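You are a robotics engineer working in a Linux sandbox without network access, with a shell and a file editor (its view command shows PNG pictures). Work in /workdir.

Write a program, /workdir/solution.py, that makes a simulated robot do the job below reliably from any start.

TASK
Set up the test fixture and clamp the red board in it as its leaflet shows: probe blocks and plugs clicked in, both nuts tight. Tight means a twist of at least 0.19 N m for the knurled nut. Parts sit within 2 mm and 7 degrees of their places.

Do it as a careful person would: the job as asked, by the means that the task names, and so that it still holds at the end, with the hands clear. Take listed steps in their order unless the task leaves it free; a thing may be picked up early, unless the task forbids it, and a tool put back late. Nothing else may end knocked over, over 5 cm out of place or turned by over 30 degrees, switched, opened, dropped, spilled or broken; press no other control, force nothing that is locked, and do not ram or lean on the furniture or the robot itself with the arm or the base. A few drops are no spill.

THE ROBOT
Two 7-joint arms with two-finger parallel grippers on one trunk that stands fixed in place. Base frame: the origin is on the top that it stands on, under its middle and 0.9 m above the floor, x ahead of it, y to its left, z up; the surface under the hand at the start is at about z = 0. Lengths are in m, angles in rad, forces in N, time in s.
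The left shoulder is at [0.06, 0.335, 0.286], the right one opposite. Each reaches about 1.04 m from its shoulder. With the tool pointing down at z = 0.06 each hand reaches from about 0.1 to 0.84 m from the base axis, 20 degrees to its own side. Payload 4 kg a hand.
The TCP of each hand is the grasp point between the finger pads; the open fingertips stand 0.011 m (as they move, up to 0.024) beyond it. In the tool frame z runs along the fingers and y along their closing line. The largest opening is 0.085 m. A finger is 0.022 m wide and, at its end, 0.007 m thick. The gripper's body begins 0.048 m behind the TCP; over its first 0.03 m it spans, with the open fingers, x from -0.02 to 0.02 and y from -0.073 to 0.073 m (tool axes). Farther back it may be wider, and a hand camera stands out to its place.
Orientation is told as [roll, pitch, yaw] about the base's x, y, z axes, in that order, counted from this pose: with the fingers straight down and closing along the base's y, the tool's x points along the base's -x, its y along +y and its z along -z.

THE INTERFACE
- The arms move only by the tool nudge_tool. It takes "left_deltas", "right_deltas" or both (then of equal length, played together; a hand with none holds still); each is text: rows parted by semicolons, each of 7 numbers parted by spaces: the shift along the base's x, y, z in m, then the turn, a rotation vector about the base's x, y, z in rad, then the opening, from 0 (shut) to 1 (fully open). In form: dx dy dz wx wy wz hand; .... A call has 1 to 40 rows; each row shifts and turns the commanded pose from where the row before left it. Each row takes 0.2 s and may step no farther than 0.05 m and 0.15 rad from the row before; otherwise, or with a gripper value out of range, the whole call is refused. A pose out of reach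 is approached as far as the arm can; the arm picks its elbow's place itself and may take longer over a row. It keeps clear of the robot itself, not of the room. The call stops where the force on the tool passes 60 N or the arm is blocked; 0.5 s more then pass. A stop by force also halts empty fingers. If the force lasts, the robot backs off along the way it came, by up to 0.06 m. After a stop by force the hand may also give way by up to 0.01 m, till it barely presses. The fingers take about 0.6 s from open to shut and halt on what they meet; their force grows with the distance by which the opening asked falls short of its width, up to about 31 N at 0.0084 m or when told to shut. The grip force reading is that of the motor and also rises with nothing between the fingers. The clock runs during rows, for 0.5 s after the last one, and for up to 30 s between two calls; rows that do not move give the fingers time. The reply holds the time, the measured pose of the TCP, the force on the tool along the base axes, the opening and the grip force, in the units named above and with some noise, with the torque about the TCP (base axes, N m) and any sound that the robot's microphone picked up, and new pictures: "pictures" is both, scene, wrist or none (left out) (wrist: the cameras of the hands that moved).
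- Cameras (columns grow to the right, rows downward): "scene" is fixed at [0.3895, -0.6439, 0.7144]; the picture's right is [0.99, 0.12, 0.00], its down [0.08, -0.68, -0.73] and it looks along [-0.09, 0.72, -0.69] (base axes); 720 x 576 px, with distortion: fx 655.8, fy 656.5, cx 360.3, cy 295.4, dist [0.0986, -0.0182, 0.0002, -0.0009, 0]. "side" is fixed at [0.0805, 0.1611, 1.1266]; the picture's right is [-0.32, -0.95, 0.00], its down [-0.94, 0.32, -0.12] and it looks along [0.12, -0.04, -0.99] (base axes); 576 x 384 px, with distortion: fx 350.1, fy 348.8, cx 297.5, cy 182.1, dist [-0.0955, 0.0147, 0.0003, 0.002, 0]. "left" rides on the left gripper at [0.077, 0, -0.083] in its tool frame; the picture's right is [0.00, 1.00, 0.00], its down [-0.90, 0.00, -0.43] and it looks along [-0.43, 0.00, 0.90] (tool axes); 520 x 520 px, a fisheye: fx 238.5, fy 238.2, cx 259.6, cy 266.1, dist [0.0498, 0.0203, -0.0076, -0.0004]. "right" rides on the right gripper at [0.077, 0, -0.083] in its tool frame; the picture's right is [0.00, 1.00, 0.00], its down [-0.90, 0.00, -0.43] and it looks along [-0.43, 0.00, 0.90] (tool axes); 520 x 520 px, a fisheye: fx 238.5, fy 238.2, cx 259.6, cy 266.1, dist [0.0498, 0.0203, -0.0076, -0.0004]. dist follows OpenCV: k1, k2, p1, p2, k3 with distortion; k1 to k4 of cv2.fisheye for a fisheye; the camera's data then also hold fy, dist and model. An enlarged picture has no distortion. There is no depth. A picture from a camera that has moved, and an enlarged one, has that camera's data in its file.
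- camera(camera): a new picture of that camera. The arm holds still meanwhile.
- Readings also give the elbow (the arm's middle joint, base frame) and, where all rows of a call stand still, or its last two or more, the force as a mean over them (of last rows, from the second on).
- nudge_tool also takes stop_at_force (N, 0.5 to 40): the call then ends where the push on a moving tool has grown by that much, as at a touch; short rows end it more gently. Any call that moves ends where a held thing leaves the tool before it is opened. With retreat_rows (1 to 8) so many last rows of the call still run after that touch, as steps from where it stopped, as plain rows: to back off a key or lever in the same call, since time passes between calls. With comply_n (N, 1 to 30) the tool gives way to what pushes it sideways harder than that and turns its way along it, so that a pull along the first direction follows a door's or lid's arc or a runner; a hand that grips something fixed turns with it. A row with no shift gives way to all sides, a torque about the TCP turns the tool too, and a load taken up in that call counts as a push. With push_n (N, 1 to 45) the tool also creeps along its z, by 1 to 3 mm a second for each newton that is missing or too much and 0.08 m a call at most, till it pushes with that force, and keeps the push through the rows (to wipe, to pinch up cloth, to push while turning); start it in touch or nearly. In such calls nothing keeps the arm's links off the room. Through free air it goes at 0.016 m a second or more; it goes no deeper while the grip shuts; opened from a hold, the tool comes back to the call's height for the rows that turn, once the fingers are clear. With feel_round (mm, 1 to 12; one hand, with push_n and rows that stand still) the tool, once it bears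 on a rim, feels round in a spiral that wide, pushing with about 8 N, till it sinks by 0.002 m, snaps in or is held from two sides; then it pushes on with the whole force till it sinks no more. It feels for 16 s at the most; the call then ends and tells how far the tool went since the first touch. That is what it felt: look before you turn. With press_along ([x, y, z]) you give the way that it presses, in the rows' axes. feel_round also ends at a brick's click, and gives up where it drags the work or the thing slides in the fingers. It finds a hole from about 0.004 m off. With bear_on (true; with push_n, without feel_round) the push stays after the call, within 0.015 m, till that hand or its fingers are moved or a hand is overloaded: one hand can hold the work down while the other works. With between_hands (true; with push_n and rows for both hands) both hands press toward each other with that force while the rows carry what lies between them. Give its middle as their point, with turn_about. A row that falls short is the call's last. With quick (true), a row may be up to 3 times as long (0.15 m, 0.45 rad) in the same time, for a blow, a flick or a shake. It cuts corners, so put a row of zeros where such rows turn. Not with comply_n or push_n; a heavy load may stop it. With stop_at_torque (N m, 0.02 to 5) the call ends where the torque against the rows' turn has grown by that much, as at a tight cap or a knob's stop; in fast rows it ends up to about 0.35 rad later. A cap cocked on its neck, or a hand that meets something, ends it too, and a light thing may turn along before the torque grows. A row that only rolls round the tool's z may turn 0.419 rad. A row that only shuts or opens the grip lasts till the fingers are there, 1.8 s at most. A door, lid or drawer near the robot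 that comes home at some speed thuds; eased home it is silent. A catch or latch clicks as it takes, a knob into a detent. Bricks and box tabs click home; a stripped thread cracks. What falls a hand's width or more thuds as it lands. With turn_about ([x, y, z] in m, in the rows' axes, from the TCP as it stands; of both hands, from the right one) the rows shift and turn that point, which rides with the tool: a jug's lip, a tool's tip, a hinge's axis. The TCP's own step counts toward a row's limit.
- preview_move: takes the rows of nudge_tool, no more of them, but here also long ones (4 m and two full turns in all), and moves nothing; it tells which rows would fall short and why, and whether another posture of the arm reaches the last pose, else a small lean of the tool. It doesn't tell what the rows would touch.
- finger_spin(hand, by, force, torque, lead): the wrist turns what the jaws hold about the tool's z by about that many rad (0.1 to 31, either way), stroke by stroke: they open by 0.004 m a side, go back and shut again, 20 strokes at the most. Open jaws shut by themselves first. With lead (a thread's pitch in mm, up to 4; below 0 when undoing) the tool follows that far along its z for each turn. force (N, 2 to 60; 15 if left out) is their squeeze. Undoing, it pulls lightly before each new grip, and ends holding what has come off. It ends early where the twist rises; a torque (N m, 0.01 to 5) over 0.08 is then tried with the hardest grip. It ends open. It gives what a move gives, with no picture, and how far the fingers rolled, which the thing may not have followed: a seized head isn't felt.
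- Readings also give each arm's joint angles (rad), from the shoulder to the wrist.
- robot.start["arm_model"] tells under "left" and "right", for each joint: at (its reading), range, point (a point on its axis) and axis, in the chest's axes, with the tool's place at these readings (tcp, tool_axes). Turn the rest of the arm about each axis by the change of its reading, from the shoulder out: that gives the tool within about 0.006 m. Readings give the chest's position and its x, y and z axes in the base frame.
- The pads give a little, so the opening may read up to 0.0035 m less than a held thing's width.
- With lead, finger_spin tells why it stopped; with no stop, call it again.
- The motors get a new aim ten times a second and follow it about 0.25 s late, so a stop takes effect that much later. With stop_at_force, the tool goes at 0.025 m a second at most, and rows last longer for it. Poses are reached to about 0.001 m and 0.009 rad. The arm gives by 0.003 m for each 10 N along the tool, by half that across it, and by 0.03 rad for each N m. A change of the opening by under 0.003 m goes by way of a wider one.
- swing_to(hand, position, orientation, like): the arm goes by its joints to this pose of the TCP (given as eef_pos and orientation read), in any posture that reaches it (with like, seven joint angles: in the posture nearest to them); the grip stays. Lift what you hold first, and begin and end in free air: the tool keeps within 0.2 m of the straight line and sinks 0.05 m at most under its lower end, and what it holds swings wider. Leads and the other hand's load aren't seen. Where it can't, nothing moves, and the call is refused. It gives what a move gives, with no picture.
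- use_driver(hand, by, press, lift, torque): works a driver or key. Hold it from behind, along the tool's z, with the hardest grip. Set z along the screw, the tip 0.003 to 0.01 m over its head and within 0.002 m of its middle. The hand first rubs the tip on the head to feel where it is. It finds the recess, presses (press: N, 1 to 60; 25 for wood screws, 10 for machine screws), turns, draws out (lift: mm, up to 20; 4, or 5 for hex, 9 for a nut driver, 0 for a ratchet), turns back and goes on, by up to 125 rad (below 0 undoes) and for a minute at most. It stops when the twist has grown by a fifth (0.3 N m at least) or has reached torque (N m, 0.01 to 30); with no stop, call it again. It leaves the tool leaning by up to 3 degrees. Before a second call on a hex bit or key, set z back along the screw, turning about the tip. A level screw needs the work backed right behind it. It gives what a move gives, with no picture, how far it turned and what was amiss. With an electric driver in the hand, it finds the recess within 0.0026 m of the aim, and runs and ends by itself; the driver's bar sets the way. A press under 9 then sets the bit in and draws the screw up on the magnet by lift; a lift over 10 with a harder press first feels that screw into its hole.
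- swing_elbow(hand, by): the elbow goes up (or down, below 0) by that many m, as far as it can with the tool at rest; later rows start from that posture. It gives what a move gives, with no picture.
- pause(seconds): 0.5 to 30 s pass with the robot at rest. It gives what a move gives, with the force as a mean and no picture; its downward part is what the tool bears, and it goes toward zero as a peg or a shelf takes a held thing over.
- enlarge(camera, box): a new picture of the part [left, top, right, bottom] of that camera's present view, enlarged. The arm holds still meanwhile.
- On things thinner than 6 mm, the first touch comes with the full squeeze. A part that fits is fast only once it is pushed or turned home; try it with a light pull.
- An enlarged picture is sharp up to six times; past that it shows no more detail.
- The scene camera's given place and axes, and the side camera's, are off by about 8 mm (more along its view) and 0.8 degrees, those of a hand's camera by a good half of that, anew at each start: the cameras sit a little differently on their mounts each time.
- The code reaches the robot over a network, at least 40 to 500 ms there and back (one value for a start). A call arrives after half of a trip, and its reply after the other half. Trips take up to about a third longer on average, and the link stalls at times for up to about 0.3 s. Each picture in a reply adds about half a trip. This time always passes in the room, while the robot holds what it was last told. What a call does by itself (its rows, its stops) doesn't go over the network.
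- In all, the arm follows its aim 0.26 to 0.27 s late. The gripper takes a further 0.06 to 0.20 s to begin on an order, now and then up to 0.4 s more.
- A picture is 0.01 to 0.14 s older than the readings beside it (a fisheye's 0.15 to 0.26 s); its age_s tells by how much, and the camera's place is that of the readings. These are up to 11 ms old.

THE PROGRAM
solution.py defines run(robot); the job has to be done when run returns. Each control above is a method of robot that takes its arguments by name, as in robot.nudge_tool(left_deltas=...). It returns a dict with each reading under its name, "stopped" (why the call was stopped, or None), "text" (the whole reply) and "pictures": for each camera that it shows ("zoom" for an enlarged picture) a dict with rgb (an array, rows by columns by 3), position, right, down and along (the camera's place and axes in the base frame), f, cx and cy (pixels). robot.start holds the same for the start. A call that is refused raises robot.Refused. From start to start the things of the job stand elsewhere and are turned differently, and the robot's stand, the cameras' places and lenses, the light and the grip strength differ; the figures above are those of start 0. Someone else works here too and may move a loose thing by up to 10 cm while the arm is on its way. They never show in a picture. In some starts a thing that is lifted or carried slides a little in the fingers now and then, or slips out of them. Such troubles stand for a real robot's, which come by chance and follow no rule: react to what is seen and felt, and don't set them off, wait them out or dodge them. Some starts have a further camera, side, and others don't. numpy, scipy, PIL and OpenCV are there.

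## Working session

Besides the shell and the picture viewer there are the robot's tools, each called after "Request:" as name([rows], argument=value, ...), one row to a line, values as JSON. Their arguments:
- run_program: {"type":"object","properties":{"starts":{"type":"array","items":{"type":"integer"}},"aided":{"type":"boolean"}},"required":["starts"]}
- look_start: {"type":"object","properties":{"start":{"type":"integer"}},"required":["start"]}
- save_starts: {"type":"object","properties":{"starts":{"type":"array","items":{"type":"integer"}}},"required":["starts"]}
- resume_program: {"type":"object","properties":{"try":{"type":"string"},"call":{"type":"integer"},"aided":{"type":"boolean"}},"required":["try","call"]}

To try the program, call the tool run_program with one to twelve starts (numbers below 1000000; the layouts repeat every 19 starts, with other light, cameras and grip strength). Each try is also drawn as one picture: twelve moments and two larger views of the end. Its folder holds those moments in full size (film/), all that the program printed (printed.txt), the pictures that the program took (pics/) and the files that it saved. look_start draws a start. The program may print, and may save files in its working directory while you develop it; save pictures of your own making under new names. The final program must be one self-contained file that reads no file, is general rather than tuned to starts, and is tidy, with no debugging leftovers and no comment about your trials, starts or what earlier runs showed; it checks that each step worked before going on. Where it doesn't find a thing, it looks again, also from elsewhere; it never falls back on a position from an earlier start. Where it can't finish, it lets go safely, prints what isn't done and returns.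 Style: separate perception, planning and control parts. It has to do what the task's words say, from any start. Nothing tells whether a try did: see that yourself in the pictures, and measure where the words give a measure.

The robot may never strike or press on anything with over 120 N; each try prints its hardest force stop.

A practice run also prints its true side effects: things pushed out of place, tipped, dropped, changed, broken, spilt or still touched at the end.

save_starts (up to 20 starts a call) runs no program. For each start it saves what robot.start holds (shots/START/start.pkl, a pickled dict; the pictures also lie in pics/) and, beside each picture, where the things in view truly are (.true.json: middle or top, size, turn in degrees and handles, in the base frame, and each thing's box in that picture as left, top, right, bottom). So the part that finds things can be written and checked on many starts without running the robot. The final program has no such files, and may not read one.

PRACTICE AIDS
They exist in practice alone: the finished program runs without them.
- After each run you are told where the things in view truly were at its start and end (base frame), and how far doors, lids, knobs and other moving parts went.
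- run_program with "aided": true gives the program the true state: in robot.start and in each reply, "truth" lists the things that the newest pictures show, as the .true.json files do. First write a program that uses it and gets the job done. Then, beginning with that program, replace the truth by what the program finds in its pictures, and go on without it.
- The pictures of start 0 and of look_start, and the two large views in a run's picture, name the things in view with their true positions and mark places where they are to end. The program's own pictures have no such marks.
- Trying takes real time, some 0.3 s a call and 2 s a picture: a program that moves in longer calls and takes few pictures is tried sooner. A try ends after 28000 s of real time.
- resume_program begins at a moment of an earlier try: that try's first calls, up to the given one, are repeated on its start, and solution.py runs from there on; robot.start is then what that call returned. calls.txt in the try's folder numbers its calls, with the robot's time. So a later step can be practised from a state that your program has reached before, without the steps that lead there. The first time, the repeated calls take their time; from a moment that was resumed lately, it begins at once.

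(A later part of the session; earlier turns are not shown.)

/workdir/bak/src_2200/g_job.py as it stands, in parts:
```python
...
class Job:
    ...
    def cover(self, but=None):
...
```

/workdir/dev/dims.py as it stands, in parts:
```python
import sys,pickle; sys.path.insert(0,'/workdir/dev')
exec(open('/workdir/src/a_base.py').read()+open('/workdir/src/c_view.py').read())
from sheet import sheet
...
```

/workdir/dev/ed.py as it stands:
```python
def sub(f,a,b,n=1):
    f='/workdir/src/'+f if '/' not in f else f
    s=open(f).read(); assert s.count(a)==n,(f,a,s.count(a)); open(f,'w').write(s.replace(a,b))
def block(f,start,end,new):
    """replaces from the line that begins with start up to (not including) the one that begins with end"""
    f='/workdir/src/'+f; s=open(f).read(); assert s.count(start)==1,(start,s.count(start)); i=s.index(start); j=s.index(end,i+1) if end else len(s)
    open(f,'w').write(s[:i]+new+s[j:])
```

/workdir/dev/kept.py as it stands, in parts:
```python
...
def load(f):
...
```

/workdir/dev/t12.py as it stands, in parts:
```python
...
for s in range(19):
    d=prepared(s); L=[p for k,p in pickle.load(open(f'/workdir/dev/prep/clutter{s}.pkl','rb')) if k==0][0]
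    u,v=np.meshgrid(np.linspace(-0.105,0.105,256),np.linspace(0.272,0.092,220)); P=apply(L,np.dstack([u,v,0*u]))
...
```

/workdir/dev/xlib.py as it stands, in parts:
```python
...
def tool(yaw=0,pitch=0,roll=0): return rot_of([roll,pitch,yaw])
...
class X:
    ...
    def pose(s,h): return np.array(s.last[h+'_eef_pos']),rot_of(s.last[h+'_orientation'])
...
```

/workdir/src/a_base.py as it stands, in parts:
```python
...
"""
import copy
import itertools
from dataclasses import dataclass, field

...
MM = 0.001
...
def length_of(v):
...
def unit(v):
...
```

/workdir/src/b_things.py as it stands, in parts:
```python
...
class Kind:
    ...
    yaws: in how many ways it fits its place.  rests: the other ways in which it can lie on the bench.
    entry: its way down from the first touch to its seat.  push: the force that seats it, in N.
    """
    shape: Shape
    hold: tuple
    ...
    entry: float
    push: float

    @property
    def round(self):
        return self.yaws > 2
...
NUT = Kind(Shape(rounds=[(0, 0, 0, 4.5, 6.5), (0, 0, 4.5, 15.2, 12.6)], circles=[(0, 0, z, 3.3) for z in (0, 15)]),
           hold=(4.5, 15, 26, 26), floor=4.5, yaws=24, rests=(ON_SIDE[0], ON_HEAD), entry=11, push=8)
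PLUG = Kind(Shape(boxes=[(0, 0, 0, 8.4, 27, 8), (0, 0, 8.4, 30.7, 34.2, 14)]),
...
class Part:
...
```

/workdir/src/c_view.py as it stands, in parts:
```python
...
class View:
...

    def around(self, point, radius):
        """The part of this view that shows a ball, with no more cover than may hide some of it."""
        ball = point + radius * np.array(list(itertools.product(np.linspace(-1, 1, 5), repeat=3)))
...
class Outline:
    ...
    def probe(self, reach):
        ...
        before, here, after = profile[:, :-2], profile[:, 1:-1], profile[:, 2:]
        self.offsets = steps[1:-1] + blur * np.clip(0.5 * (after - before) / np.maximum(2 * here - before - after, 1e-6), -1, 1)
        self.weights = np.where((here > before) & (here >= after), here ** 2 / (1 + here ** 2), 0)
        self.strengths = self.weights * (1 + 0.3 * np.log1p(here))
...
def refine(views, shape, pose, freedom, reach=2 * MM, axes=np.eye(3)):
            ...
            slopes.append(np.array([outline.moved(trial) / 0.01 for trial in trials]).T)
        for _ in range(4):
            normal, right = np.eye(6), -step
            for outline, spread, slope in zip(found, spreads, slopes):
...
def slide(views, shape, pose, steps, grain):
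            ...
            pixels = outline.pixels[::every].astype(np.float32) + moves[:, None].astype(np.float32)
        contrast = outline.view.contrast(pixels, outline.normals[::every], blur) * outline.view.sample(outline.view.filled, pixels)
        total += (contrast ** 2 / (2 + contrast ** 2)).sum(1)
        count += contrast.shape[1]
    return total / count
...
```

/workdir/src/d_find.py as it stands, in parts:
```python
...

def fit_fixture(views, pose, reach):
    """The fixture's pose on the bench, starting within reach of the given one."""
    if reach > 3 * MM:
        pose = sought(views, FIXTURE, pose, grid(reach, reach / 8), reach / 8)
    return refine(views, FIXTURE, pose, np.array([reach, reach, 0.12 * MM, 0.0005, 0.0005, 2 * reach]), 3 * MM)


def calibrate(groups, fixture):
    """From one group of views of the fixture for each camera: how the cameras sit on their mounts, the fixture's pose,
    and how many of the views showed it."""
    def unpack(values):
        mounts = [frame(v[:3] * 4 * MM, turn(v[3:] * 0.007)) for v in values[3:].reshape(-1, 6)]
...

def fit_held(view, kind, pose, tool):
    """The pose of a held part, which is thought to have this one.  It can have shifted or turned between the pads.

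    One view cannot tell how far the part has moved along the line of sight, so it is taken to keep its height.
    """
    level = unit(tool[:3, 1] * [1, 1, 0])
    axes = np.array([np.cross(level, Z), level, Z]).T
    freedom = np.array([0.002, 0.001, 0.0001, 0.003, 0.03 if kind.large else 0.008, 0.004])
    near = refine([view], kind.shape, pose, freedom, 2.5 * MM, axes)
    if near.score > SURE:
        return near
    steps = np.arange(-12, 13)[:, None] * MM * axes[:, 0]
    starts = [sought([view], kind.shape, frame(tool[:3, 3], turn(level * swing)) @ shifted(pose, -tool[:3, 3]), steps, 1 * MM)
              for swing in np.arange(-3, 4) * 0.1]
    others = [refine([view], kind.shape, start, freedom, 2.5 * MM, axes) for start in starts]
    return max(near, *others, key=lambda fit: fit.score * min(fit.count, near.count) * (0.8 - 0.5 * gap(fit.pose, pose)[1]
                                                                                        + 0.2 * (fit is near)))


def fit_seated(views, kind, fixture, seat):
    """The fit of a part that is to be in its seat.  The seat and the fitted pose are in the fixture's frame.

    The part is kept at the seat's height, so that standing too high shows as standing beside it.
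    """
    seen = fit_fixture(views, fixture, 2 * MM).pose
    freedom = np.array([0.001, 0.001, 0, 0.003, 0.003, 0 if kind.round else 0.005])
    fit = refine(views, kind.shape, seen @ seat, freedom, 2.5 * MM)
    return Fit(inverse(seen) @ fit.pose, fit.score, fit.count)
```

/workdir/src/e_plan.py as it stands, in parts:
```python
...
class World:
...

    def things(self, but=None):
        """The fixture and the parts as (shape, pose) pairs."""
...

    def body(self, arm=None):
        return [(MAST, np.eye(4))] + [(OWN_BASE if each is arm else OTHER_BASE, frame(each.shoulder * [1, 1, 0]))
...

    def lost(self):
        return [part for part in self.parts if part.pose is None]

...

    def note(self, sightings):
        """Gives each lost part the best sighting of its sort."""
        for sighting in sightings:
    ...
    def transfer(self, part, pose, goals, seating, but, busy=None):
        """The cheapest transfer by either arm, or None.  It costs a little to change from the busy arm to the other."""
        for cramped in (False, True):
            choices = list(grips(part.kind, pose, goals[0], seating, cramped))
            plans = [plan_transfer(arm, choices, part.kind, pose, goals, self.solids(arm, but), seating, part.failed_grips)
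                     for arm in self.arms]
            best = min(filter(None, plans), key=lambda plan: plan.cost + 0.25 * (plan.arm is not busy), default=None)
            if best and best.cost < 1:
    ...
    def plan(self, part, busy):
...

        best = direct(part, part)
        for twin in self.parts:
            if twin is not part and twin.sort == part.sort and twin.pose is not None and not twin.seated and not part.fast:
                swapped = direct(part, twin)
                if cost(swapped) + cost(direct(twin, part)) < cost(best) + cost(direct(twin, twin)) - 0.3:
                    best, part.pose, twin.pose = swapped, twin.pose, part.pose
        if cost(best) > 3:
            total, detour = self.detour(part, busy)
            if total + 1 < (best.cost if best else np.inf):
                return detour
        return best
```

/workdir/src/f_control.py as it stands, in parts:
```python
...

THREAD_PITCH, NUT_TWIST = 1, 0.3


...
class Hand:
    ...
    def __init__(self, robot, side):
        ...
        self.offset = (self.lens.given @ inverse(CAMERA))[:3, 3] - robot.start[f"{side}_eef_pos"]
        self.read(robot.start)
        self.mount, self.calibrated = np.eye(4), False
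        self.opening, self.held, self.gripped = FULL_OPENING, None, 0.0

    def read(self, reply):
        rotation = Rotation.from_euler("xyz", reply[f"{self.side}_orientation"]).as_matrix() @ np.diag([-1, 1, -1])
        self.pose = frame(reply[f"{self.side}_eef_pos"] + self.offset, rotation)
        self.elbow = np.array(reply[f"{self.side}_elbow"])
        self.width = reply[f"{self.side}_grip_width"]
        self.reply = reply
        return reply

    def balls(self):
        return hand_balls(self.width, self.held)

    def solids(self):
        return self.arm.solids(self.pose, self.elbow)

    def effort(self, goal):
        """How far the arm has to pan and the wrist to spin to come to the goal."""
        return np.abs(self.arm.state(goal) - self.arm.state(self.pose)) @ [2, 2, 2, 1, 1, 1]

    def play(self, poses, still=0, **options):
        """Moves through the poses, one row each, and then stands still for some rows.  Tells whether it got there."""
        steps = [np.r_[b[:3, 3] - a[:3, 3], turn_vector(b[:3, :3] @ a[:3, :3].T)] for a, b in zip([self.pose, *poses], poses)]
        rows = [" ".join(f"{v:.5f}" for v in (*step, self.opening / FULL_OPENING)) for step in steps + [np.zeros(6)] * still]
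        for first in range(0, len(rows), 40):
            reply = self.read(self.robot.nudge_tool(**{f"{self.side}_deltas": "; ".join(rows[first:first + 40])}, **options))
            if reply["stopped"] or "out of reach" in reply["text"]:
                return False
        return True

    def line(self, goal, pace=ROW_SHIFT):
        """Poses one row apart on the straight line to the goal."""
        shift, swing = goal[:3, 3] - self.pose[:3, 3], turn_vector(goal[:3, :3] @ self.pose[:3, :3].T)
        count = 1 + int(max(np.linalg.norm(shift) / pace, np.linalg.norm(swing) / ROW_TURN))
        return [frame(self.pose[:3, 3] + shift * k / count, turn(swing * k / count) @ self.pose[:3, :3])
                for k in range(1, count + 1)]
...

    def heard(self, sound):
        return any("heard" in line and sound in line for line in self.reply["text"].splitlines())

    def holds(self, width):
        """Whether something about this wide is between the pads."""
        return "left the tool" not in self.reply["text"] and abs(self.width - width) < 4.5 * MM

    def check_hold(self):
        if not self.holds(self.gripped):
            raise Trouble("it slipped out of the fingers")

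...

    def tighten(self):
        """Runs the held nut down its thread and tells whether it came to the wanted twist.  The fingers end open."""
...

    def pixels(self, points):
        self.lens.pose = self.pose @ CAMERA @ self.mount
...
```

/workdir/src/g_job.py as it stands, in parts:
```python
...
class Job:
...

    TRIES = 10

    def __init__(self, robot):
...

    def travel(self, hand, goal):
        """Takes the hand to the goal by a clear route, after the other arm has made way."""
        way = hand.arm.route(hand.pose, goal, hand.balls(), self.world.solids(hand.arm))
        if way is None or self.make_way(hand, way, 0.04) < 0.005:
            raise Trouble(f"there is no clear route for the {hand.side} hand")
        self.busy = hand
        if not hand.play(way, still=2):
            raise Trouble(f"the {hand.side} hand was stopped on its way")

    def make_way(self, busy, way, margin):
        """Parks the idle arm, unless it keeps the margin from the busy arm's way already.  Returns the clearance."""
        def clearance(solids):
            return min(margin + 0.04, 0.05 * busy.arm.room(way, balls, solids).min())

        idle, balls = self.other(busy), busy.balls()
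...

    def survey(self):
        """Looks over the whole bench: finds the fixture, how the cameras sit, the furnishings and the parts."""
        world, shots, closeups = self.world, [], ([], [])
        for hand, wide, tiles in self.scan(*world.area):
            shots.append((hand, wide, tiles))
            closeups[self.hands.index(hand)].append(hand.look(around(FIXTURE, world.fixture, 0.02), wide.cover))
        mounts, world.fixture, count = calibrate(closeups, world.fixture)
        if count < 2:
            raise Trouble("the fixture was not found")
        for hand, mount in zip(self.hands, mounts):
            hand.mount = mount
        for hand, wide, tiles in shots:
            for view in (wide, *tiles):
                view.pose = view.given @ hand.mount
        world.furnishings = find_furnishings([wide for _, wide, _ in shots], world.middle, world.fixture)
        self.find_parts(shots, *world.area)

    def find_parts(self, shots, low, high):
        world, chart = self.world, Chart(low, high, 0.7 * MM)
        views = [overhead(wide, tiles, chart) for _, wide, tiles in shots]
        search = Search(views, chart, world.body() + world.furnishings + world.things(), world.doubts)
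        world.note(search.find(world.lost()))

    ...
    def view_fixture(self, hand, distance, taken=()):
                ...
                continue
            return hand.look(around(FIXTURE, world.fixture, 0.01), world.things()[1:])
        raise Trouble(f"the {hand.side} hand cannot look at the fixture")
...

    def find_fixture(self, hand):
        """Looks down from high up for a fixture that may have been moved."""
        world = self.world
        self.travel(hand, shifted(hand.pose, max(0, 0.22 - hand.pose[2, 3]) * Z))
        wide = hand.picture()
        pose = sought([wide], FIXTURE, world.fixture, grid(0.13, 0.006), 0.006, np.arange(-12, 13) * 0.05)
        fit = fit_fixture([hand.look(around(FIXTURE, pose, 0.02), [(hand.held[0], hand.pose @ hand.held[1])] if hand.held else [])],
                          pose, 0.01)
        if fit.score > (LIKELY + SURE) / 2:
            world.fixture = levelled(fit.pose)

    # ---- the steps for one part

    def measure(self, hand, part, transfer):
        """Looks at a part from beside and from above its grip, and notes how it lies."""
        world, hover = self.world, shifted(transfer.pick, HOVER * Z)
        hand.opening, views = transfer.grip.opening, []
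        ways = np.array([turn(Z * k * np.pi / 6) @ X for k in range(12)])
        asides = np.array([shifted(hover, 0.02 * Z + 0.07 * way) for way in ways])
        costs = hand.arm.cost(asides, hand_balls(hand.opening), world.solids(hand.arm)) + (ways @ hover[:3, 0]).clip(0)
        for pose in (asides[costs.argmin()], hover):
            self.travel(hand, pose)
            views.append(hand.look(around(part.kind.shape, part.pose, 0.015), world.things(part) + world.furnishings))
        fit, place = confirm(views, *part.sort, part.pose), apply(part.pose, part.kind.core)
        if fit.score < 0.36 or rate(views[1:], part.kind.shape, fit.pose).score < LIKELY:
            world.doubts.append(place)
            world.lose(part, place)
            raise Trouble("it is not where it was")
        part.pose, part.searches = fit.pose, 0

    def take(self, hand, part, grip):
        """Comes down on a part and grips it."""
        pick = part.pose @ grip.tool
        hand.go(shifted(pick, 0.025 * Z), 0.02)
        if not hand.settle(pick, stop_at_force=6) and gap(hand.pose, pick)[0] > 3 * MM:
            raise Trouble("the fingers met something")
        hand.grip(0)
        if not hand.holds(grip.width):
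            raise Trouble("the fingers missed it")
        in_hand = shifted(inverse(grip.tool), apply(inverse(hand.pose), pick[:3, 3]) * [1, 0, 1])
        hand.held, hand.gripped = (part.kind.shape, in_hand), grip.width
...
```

```bash
cd /workdir && cat > /tmp/e1.py <<'E'
import sys; sys.path.insert(0,'/workdir/dev')
from ed import *
# ---- things
sub('b_things.py','''    entry: its way down from the first touch to its seat.  push: the force that seats it, in N.
    """''','''    entry: its way down from the first touch to its seat.  push: the force that seats it, in N.
    thread: the last part of that way, which it has to be screwed down.
    """''')
sub('b_things.py','''    push: float

''','''    push: float
    thread: float = 0

''')
sub('b_things.py',"rests=(ON_SIDE[0], ON_HEAD), entry=11, push=8)","rests=(ON_SIDE[0], ON_HEAD), entry=11, push=8, thread=4.8)")
# ---- view
sub('c_view.py','''    def around(self, point, radius):
''','''    def behind(self, shape, pose):
        """This view with one more thing that may stand in front."""
        view = copy.copy(self)
        view.cover = self.cover + [(shape, pose)]
        return view

    def around(self, point, radius):
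''')
sub('c_view.py','''        self.offsets = steps[1:-1] + blur * np.clip(0.5 * (after - before) / np.maximum(2 * here - before - after, 1e-6), -1, 1)
''','''        summits = 0.5 * (after - before) / np.maximum(2 * here - before - after, 1e-6)
        self.offsets = steps[1:-1] + blur * summits.clip(-1, 1)
''')
sub('c_view.py','''        contrast = outline.view.contrast(pixels, outline.normals[::every], blur) * outline.view.sample(outline.view.filled, pixels)
''','''        contrast = outline.view.contrast(pixels, outline.normals[::every], blur)
        contrast *= outline.view.sample(outline.view.filled, pixels)
''')
# ---- find
block('d_find.py','def fit_fixture(','def calibrate(','''def fit_fixture(views, pose, reach):
    """The fixture's pose on the bench: near the given one or, if it fits much better there, anywhere within reach."""
    freedom = np.array([0.002, 0.002, 0.12 * MM, 0.0005, 0.0005, 0.004 + reach])
    near = refine(views, FIXTURE, pose, freedom, 3 * MM)
    if near.score > SURE + 0.1:
        return near
    far = refine(views, FIXTURE, sought(views, FIXTURE, pose, grid(reach, reach / 8), reach / 8), freedom, 3 * MM)
    return far if far.score > near.score + 0.08 else near


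''')
block('d_find.py','def fit_held(',None,'''def fit_held(view, kind, pose, tool):
    """The pose of a held part, which is thought to have this one.  It can have shifted or turned between the pads.

    One view hardly tells how far the part is along the line of sight, so it keeps its height unless it fits poorly.
    """
    def merit(fit):
        distance, angle = gap(fit.pose * [[1], [1], [0], [1]] + pose * [[0], [0], [1], [0]] * [0, 0, 0, 1], pose)
        return fit.score * min(fit.count, near.count) * (1 if fit is near else 0.8 - 0.5 * angle - 8 * distance)

    level = unit(tool[:3, 1] * [1, 1, 0])
    axes = np.array([np.cross(level, Z), level, Z]).T
    freedom = np.array([0.002, 0.001, 0.0001, 0.003, 0.03 if kind.large else 0.008, 0.004])
    near = refine([view], kind.shape, pose, freedom, 2.5 * MM, axes)
    if near.score > SURE:
        return near
    swings = [frame(tool[:3, 3], turn(level * swing)) @ shifted(pose, -tool[:3, 3]) for swing in np.arange(-3, 4) * 0.1]
    slides = np.outer(np.arange(-12, 13) * MM, axes[:, 0]), np.outer(np.arange(16) * MM, -Z)
    starts = [sought([view], kind.shape, swung, steps, 1 * MM) for swung in swings for steps in slides]
    return max(near, *(refine([view], kind.shape, start, freedom, 2.5 * MM, axes) for start in starts), key=merit)


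def fit_seated(views, kind, fixture, seat):
    """The fit of a part that is to be in its seat.  The seat and the fitted pose are in the fixture's frame.

    The part is kept at the seat's height, so that standing too high shows as standing beside it.
    """
    seen = fit_fixture([view.behind(kind.shape, fixture @ seat) for view in views], fixture, 4 * MM).pose
    freedom = np.array([0.001, 0.001, 0, 0.003, 0.003, 0 if kind.round else 0.005])
    fit = refine([view.behind(FIXTURE, seen) for view in views], kind.shape, seen @ seat, freedom, 2.5 * MM)
    return Fit(inverse(seen) @ fit.pose, fit.score, fit.count)
''')
sub('d_find.py','''        distance, angle = gap(fit.pose * [[1], [1], [0], [1]] + pose * [[0], [0], [1], [0]] * [0, 0, 0, 1], pose)
        return fit.score * min(fit.count, near.count) * (1 if fit is near else 0.8 - 0.5 * angle - 8 * distance)
''','''        aside, angle = length_of((fit.pose - pose)[:2, 3]), gap(fit.pose, pose)[1]
        return fit.score * min(fit.count, near.count) * (1 if fit is near else 0.8 - 0.5 * angle - 8 * aside)
''')
# ---- plan
sub('e_plan.py','''    def lost(self):
''','''    def in_place(self, part):
        """Whether a part stands in its seat, be it pushed home or not."""
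        beside, above, angle = part.misfit(inverse(self.fixture) @ part.pose)
        return beside < 2.5 * MM and above < 0.7 * part.kind.entry * MM and angle < (0.2 if part.kind.round else 0.1)

    def loosen(self, part):
        """Notes that something came loose at this part: it and the open probe blocks near it have to be pushed again."""
        for other in self.parts:
            near = length_of(self.seat(other)[:3, 3] - self.seat(part)[:3, 3]) < 0.05
            if other is part or other.seated and other.kind is BLOCK and near and not part.kind.large:
                other.pose = self.seat(other) if other.seated else other.pose
                other.fast = other.seated = False

    def lost(self):
''')
sub('e_plan.py','''        for cramped in (False, True):
            choices = list(grips(part.kind, pose, goals[0], seating, cramped))
            plans = [plan_transfer(arm, choices, part.kind, pose, goals, self.solids(arm, but), seating, part.failed_grips)
                     for arm in self.arms]
''','''        for cramped in (False, True):
            choices = list(grips(part.kind, pose, goals[0], seating, cramped))
            plans = [plan_transfer(arm, choices, part.kind, pose, goals, self.solids(arm, but), seating, part.failed_grips)
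                     for arm in self.arms if choices]
''')
sub('e_plan.py','''            if twin is not part and twin.sort == part.sort and twin.pose is not None and not twin.seated and not part.fast:
''','''            loose = all(each.pose is not None and not each.seated and not self.in_place(each) for each in (part, twin))
            if twin is not part and twin.sort == part.sort and loose:
''')
sub('e_plan.py',"        if cost(best) > 3:\n","        if cost(best) > (9 if self.in_place(part) else 3):\n")
# ---- control
sub('f_control.py','''        self.read(robot.start)
        self.mount''','''        self.sounds = set()
        self.read(robot.start)
        self.mount''')
block('f_control.py','    def read(self, reply):','    def balls(','''    def read(self, reply):
        rotation = Rotation.from_euler("xyz", reply[f"{self.side}_orientation"]).as_matrix() @ np.diag([-1, 1, -1])
        self.pose = frame(reply[f"{self.side}_eef_pos"] + self.offset, rotation)
        self.elbow = np.array(reply[f"{self.side}_elbow"])
        self.width = reply[f"{self.side}_grip_width"]
        self.report = reply["text"]
        self.sounds.update(*(re.findall(r"\\w+", line) for line in self.report.splitlines() if "heard" in line))
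        return reply

    def call(self, control, **arguments):
        try:
            return control(**arguments)
        except self.robot.Refused as refusal:
            raise Trouble(f"the robot refused a call ({refusal})") from refusal

''')
block('f_control.py','    def play(','    def line(','''    def play(self, poses, still=0, **options):
        """Moves through the poses, one row each, and then stands still for some rows.  Tells whether it got there."""
        steps = []
        for before, after in zip([self.pose, *poses], poses):
            distance, angle = gap(after, before)
            count = 1 + int(max(distance / ROW_SHIFT, angle / ROW_TURN) / 1.13)
            steps += [np.r_[(after - before)[:3, 3], turn_vector(after[:3, :3] @ before[:3, :3].T)] / count] * count
        rows = [" ".join(f"{v:.5f}" for v in (*step, self.opening / FULL_OPENING)) for step in steps + [np.zeros(6)] * still]
        for first in range(0, len(rows), 40):
            options[f"{self.side}_deltas"] = "; ".join(rows[first:first + 40])
            if self.read(self.call(self.robot.nudge_tool, **options))["stopped"] or "out of reach" in self.report:
                return False
        return True

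''')
block('f_control.py','    def heard(','    def check_hold(','''    def holds(self, width):
        """Whether something about this wide is between the pads."""
        return "left the tool" not in self.report and abs(self.width - width) < 4.5 * MM

''')
block('f_control.py','    def tighten(','    def pixels(','''    def tighten(self, level):
        """Runs the held nut down its thread and tells whether it came to the wanted twist.  The fingers end open.

        The hand is kept over the stud, and no lower than the level at which the nut is home.
        """
        x, y, _ = self.pose[:3, 3]
        for _ in range(5):
            self.read(self.call(self.robot.finger_spin, hand=self.side, by=31, lead=THREAD_PITCH, torque=NUT_TWIST))
            self.opening = self.width
            if "twist" in self.report or "nothing" in self.report:
                return "torque asked" in self.report
            upright = turn_onto(self.pose[:3, 2], -Z) @ self.pose[:3, :3]
            self.go(frame([x, y, max(self.pose[2, 3], level + 1 * MM)], upright), 0.01)
        return False

    def raise_elbow(self):
        """Brings the elbow back up, if it has swung aside."""
        short = self.arm.elbows(self.pose[None])[0, 2] - self.elbow[2]
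        if short > 0.02:
            with contextlib.suppress(self.robot.Refused):
                self.read(self.robot.swing_elbow(hand=self.side, by=float(short)))

    def picture(self, box=None, cover=()):
        """A picture from the hand's camera, enlarged to the box if there is one."""
        if box is None:
            picture = self.call(self.robot.camera, camera=self.side)["pictures"][self.side]
        else:
            picture = self.call(self.robot.enlarge, camera=self.side, box=[int(v) for v in box])["pictures"]["zoom"]
        view = View(picture, self.mount, cover, self.lens.white)
        self.pose = view.given @ inverse(CAMERA)
        view.cover.append((fingers(self.width), self.pose))
        return view

''')
sub('a_base.py',"import copy\nimport itertools\n","import contextlib\nimport copy\nimport itertools\nimport re\n")
E
python3 /tmp/e1.py; python3 --version; python3 - <<'E'
import pickle
d=pickle.load(open('/workdir/runs/016_start0/start.pkl','rb')); print([k for k in d]); print(repr(d.get('text'))[:300])
E
grep -h "stopped:" runs/*/out.txt runs/*/printed.txt 2>/dev/null | grep -o "stopped: [a-zA-Z ,']*" | sort | uniq -c | sort -rn | head
```

```text
Python 3.13.15
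['stopped', 'text', 't', 'left_eef_pos', 'left_orientation', 'left_contact_force', 'left_torque', 'left_grip_width', 'left_gripper_force', 'left_joint angles', 'left_elbow', 'right_eef_pos', 'right_orientation', 'right_contact_force', 'right_torque', 'right_grip_width', 'right_gripper_force', 'right_joint angles', 'right_elbow', 'chest position', 'chest axes', 'pictures', 'arm_model']
't: 0.0\nleft_eef_pos: [0.4171, 0.529, 0.2819]\nleft_orientation: [0.0, 0.0, 0.0]\nleft_contact_force: [0.0, 0.1, -0.2]\nleft_torque: [0.03, 0.0, -0.01]\nleft_grip_width: 0.0851\nleft_gripper_force: 0.1\nleft_joint angles: [-0.038, 0.29, 0.627, 1.646, -0.178, 1.262, -2.442]\nleft_elbow: [0.1825, 0.3
      9 stopped: the twist at the wrist rose to the torque asked for
      3 stopped: the jaws are shut, and hold nothing
      1 stopped: the grip shut on nothing
```

```bash
cd /workdir && cat > /tmp/e2.py <<'E'
import sys; sys.path.insert(0,'/workdir/dev')
from ed import *
sub('f_control.py',"        for _ in range(5):\n            self.read(self.call(self.robot.finger_spin","        for _ in range(4):\n            self.read(self.call(self.robot.finger_spin")
sub('e_plan.py','''        best = direct(part, part)
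        for twin in self.parts:
            loose = all(each.pose is not None and not each.seated and not self.in_place(each) for each in (part, twin))
            if twin is not part and twin.sort == part.sort and loose:
                swapped = direct(part, twin)
                if cost(swapped) + cost(direct(twin, part)) < cost(best) + cost(direct(twin, twin)) - 0.3:
                    best, part.pose, twin.pose = swapped, twin.pose, part.pose
        if cost(best) > (9 if self.in_place(part) else 3):
''','''        best = direct(part, part)
        if best and self.in_place(part):
            return best
        for twin in self.parts:
            if twin is not part and twin.sort == part.sort and twin.pose is not None and not self.in_place(twin):
                swapped = direct(part, twin)
                if cost(swapped) + cost(direct(twin, part)) < cost(best) + cost(direct(twin, twin)) - 0.3:
                    best, part.pose, twin.pose = swapped, twin.pose, part.pose
        if cost(best) > 3:
''')
sub('e_plan.py','''        return beside < 2.5 * MM and above < 0.7 * part.kind.entry * MM and angle < (0.2 if part.kind.round else 0.1)
''','''        return part.seated or beside < 2.5 * MM and above < 0.7 * part.kind.entry * MM and angle < 0.1 * (1 + part.kind.round)
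''')
sub('g_job.py',"    TRIES = 10\n","    GOES = 14\n")
block('g_job.py','    def travel(','    def make_way(','''    def travel(self, hand, goal):
        """Takes the hand to the goal by a clear route: the other arm makes way or, if it cannot, is gone round."""
        for round_other in (False, True):
            solids = self.world.solids(hand.arm) + (self.other(hand).solids() if round_other else [])
            way = hand.arm.route(hand.pose, goal, hand.balls(), solids)
            if way is not None and self.make_way(hand, way, 0.04) > 0.005:
                break
        else:
            raise Trouble(f"there is no clear route for the {hand.side} hand")
        self.busy = hand
        if not hand.play(way, still=2):
            raise Trouble(f"the {hand.side} hand was stopped on its way")

''')
block('g_job.py','    def survey(','    def find_parts(','''    def survey(self):
        """Looks over the whole bench: finds the fixture, how the cameras sit, the furnishings and the parts."""
        for _ in range(3):
            world, shots, closeups = self.world, [], ([], [])
            for hand, wide, tiles in self.scan(*world.area):
                shots.append((hand, wide, tiles))
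                closeups[self.hands.index(hand)].append(hand.look(around(FIXTURE, world.fixture, 0.02), wide.cover))
            mounts, world.fixture, count = calibrate(closeups, world.fixture)
            if count >= 2:
                break
            self.world = World(world.arms, spot_fixture([wide for _, wide, _ in shots]).pose)
        else:
            raise Trouble("the fixture was not found")
        for hand, mount in zip(self.hands, mounts):
            hand.mount = mount
        for hand, wide, tiles in shots:
            for view in (wide, *tiles):
                view.pose = view.given @ hand.mount
        world.furnishings = find_furnishings([wide for _, wide, _ in shots], world.middle, world.fixture)
        self.find_parts(shots, *world.area)

''')
block('g_job.py','    def find_fixture(',None,'''    def find_fixture(self, hand):
        """Looks down from high up for a fixture that may have been moved."""
        world = self.world
        self.travel(hand, shifted(hand.pose, max(0, 0.22 - hand.pose[2, 3]) * Z))
        pose = sought([hand.picture()], FIXTURE, world.fixture, grid(0.13, 0.006), 0.006, np.arange(-12, 13) * 0.05)
        fit = fit_fixture([hand.look(around(FIXTURE, pose, 0.02), hand.load())], pose, 0.01)
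        if fit.score > (LIKELY + SURE) / 2:
            world.fixture = levelled(fit.pose)

    # ---- the steps for one part

    def inspect(self, hand, part, transfer):
        """Views of a part from beside and from above its grip, where the hand ends."""
        world, hover = self.world, shifted(transfer.pick, HOVER * Z)
        hand.opening, views = transfer.grip.opening, []
        ways = np.array([turn(Z * k * np.pi / 6) @ X for k in range(12)])
        asides = np.array([shifted(hover, 0.02 * Z + 0.07 * way) for way in ways])
        costs = hand.arm.cost(asides, hand_balls(hand.opening), world.solids(hand.arm)) + (ways @ hover[:3, 0]).clip(0)
        best = costs.argmin()
        for pose in (asides[best] if np.isfinite(costs[best]) else shifted(hover, 0.05 * Z), hover):
            self.travel(hand, pose)
            region = around(part.kind.shape, part.pose, 0.04 if part.fast else 0.015)
            views.append(hand.look(region, world.loose_things(part) + world.furnishings))
        return views

    def measure(self, part, views):
        """Notes how a part lies in the views."""
        world = self.world
        fit = confirm([view.behind(FIXTURE, world.fixture) for view in views], *part.sort, part.pose)
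        if fit.score < 0.36:
            world.doubt(part)
            raise Trouble("it is not where it was")
        part.pose, part.searches = fit.pose, 0

    def sits(self, part, views):
        """Whether the views show the part in its seat."""
        fit = fit_seated(views, part.kind, self.world.fixture, part.home)
        beside, _, angle = part.misfit(fit.pose)
        return fit.score > 0.42 and beside < 1.8 * MM and angle < 0.07

    def take(self, hand, part, grip):
        """Comes down on a part and grips it."""
        pick = part.pose @ grip.tool
        hand.go(shifted(pick, 0.025 * Z), 0.02)
        if not hand.settle(pick, stop_at_force=6) and gap(hand.pose, pick)[0] > 3 * MM:
            raise Trouble("the fingers met something")
        hand.grip(0)
        if not hand.holds(grip.width):
            raise Trouble("the fingers missed it")
        in_hand = shifted(inverse(grip.tool), apply(inverse(hand.pose), pick[:3, 3]) * [1, 0, 1])
        hand.held, hand.gripped = (part.kind.shape, in_hand), grip.width
        part.pose = None

    def aim(self, hand, part, goal):
        """The tool's pose in which the held part is at the goal, which is given in the fixture's frame; or None."""
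        world, [(shape, expected)] = self.world, hand.load()
        wide = hand.look(around(shape, world.seat(part), 0.06), world.loose_things() + hand.load())
        seen = fit_fixture([wide], world.fixture, 0.01)
        if seen.score < LIKELY:
            return self.find_fixture(hand)
        world.fixture = levelled(seen.pose)
        close = hand.look(around(shape, expected, 0.012), world.things())
        held = fit_held(close, part.kind, hand.pose @ hand.held[1], hand.pose)
        if held.score < LIKELY:
            raise Trouble("it is not seen between the fingers")
        hand.held = shape, inverse(hand.pose) @ held.pose
        return world.fixture @ goal @ inverse(hand.held[1])

    def drive(self, hand, part, level, feel):
        """Pushes the held part down, feeling round if it does not go straight in.  The hand is at the level when the
        part is home.  Tells whether it went in as far as a push takes it."""
        def height():
            return (hand.pose[2, 3] - level) / MM - kind.thread

        kind, clicks = part.kind, part.kind in (BLOCK, PLUG)
        hand.sounds.clear()
        hand.press(LIGHT_PUSH)
        hand.press(kind.push, feel if height() > 2 else None)
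        sunk = height() < min((kind.entry - kind.thread) / 2, 5)
        if clicks and sunk and "snap" not in hand.sounds:
            hand.press(1.4 * kind.push)
        return clicks and "snap" in hand.sounds or sunk and (not clicks or hand.tug())

    def insert(self, hand, part, transfer):
        """Carries the held part over its seat and pushes it in.  Returns the hand's level for the part being home."""
        world, short = self.world, transfer.grip.short
        goal, entry = shifted(inverse(world.fixture) @ transfer.goal, short * Z), part.kind.entry * MM - short
        for feel in (3, 4, 5):
            self.travel(hand, shifted(world.fixture @ goal @ inverse(hand.held[1]), (entry + STANDOFF) * Z))
            hand.check_hold()
            home = self.aim(hand, part, goal)
            if home is not None:
                hand.settle(shifted(home, (entry + 3 * MM) * Z), stop_at_force=LIGHT_PUSH)
                hand.check_hold()
                if self.drive(hand, part, home[2, 3], feel):
                    return home[2, 3]
                hand.check_hold()
                hand.go(frame([*hand.pose[:2, 3], home[2, 3] + entry + STANDOFF], hand.pose[:3, :3]), 0.01)
        raise Trouble("it does not go in")

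    def let_go(self, hand, part):
        """Opens the fingers and lifts the hand clear."""
        part.pose, hand.held = hand.pose @ hand.held[1], None
        hand.grip(max(hand.opening, hand.gripped + PLAY_TO_LEAVE))
        hand.go(shifted(hand.pose, 0.04 * Z), 0.02)
        hand.raise_elbow()

    def lay_down(self, hand, part, goal):
        """Carries the held part to a goal on the bench."""
        place = goal @ inverse(hand.held[1])
        self.travel(hand, shifted(place, 0.03 * Z))
        hand.check_hold()
        hand.go(shifted(place, 8 * MM * Z), 0.01)
        hand.press(2)
        self.let_go(hand, part)

    def seat(self, hand, part, transfer, height):
        """Seats the held part and checks it.  height is how far above its seat it stands if it is in there already."""
        world = self.world
        if height is None or not self.drive(hand, part, level := hand.pose[2, 3] - height, 2):
            level = self.insert(hand, part, transfer)
        hand.sounds.clear()
        part.fast = hand.tighten(level) if part.kind is NUT else not transfer.grip.short
        self.let_go(hand, part)
        if "pop" in hand.sounds:
            world.loosen(part)
        if part.fast:
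            view = hand.look(around(part.kind.shape, world.seat(part), 0.04), world.loose_things(part))
            part.seated = self.sits(part, [view])

    def fit(self, part):
        """One go at a part: it is seated, or laid down for a better grip, or found to lie otherwise than thought."""
        world = self.world
        if part.pose is None:
            self.search(part)
        transfer = world.plan(part, self.busy.arm)
        if transfer is None:
            world.doubt(part)
            raise Trouble("there is no way to grip it")
        hand, grip = self.hands[world.arms.index(transfer.arm)], transfer.grip
        if not hand.calibrated:
            return self.calibrate(hand)
        part.failed_grips.append((hand.arm, transfer.pick))
        self.make_way(hand, np.array([transfer.pick, transfer.goal @ grip.tool]), 0.1)
        views = self.inspect(hand, part, transfer)
        part.seated = part.fast and self.sits(part, views)
        if not part.seated:
            self.measure(part, views)
        height = part.misfit(inverse(world.fixture) @ part.pose)[1] if world.in_place(part) else None
        part.seated |= part.fast and height is not None and height < 2 * MM
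        distance, angle = gap(transfer.pick, part.pose @ grip.tool)
        if part.seated or distance > 5 * MM or angle > 0.15:
            part.failed_grips.pop()
            return
        part.fast = False
        self.take(hand, part, grip)
        part.failed_grips.pop()
        if transfer.seating:
            self.seat(hand, part, transfer, height)
        else:
            self.lay_down(hand, part, transfer.goal)

    def recover(self, part):
        """After a trouble, lays down what a hand still holds and lifts the hand clear."""
        hand, world = self.busy, self.world
        for spot in world.spots(part):
            if hand.carries():
                with contextlib.suppress(Trouble):
                    self.lay_down(hand, part, part.kind.shape.resting(hand.load()[0][1][:3, :3], *spot))
        if hand.carries():
            hand.go(shifted(hand.pose, -hand.pose[2, 3] * Z), 0.01, stop_at_force=3)
            self.let_go(hand, part)
        if hand.held:
            world.lose(part, hand.pose[:3, 3])
            hand.held = None
        if hand.opening == 0:
            hand.grip(min(hand.width + 0.015, FULL_OPENING))
        if hand.pose[2, 3] < 0.14:
            hand.go(shifted(hand.pose, 0.05 * Z), 0.02)
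        hand.raise_elbow()

    def work(self):
        """Fits the parts in their order.  Raises Trouble if one of them cannot be fitted."""
        reasons = {}
        while part := next((part for part in self.world.parts if not part.seated), None):
            if part.goes == self.GOES:
                raise Trouble(f"{part.name}: {reasons.get(part, 'it is not seen in its seat')}")
            part.goes += 1
            try:
                self.fit(part)
            except Trouble as trouble:
                reasons[part] = trouble
                self.recover(part)

    def withdraw(self):
        """Takes both hands up and clear of the work."""
        for hand in self.hands:
            if hand.pose[2, 3] < 0.2:
                with contextlib.suppress(Trouble):
                    self.travel(hand, shifted(hand.pose, (0.24 - hand.pose[2, 3]) * Z))


def run(robot):
    job = Job(robot)
    try:
        job.survey()
        job.work()
    except Trouble as trouble:
        print(f"Stopped ({trouble}).")
    job.withdraw()
    left = [part.name for part in job.world.parts if not part.seated]
    print(f"Not done: {', '.join(left)}." if left else "Done: the board is clamped in the fixture.")
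''')
sub('g_job.py',"world.things()[1:])","world.loose_things())")
block('e_plan.py','    def things(self, but=None):','    def body(','''    def loose_things(self, but=None):
        """The parts as (shape, pose) pairs."""
        return [(part.kind.shape, self.seat(part) if part.seated else part.pose)
                for part in self.parts if part is not but and part.pose is not None]

    def things(self, but=None):
        return [(FIXTURE, self.fixture)] + self.loose_things(but)

''')
sub('e_plan.py','''    def note(self, sightings):
''','''    def doubt(self, part):
        """Gives up a part's pose, and will trust a sighting at that place less."""
        self.doubts.append(apply(part.pose, part.kind.core))
        self.lose(part, self.doubts[-1])

    def note(self, sightings):
''')
sub('f_control.py',"THREAD_PITCH, NUT_TWIST = 1, 0.3\n","LIGHT_PUSH = 6\nTHREAD_PITCH, NUT_TWIST = 1, 0.3\n")
sub('f_control.py','''    def check_hold(self):
        if not self.holds(self.gripped):
''','''    def carries(self):
        return self.held is not None and self.holds(self.gripped)

    def check_hold(self):
        if not self.carries():
''')
sub('f_control.py','''    def effort(self, goal):
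''','''    def load(self):
        """What the hand carries, as a list of (shape, pose) pairs."""
        return [(self.held[0], self.pose @ self.held[1])] if self.held else []

    def effort(self, goal):
''')
E
python3 /tmp/e2.py; sed -i 's/loose_things/known_parts/g' src/*.py; python3 dev/undef.py
```

```text
unused in __init__ ['radius']
unused in _corners ['x', 'y', 'z', 'length', 'width']
unused in distance ['y', 'z']
unused in distance_from ['points']
unused in grid ['first', 'second']
unused in sought ['views', 'shape', 'pose', 'grain']
unused in misses ['mounts', 'pose']
unused in colour_share ['colour']
unused in placings ['flat']
unused in recognise ['seed', 'grain', 'spin']
unused in fit_held ['slides']
unused in seeds ['total', 'levels']
unused in nearest ['radius']
unused in fingers ['half', 'tip']
unused in hand_balls ['tip']
unused in path ['marks']
unused in equals ['pose']
unused in faces ['up', 'length', 'width', 'span']
unused in plan_transfer ['pose', 'failed']
unused in choose_lookouts ['places', 'solids']
unused in known_parts ['but']
unused in body ['arm']
unused in transfer ['but', 'choices']
unused in detour ['rest', 'spot']
unused in tiles ['cover']
unused in view_fixture ['taken', 'pose']
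undefined []
unused ['run']
long lines []
```

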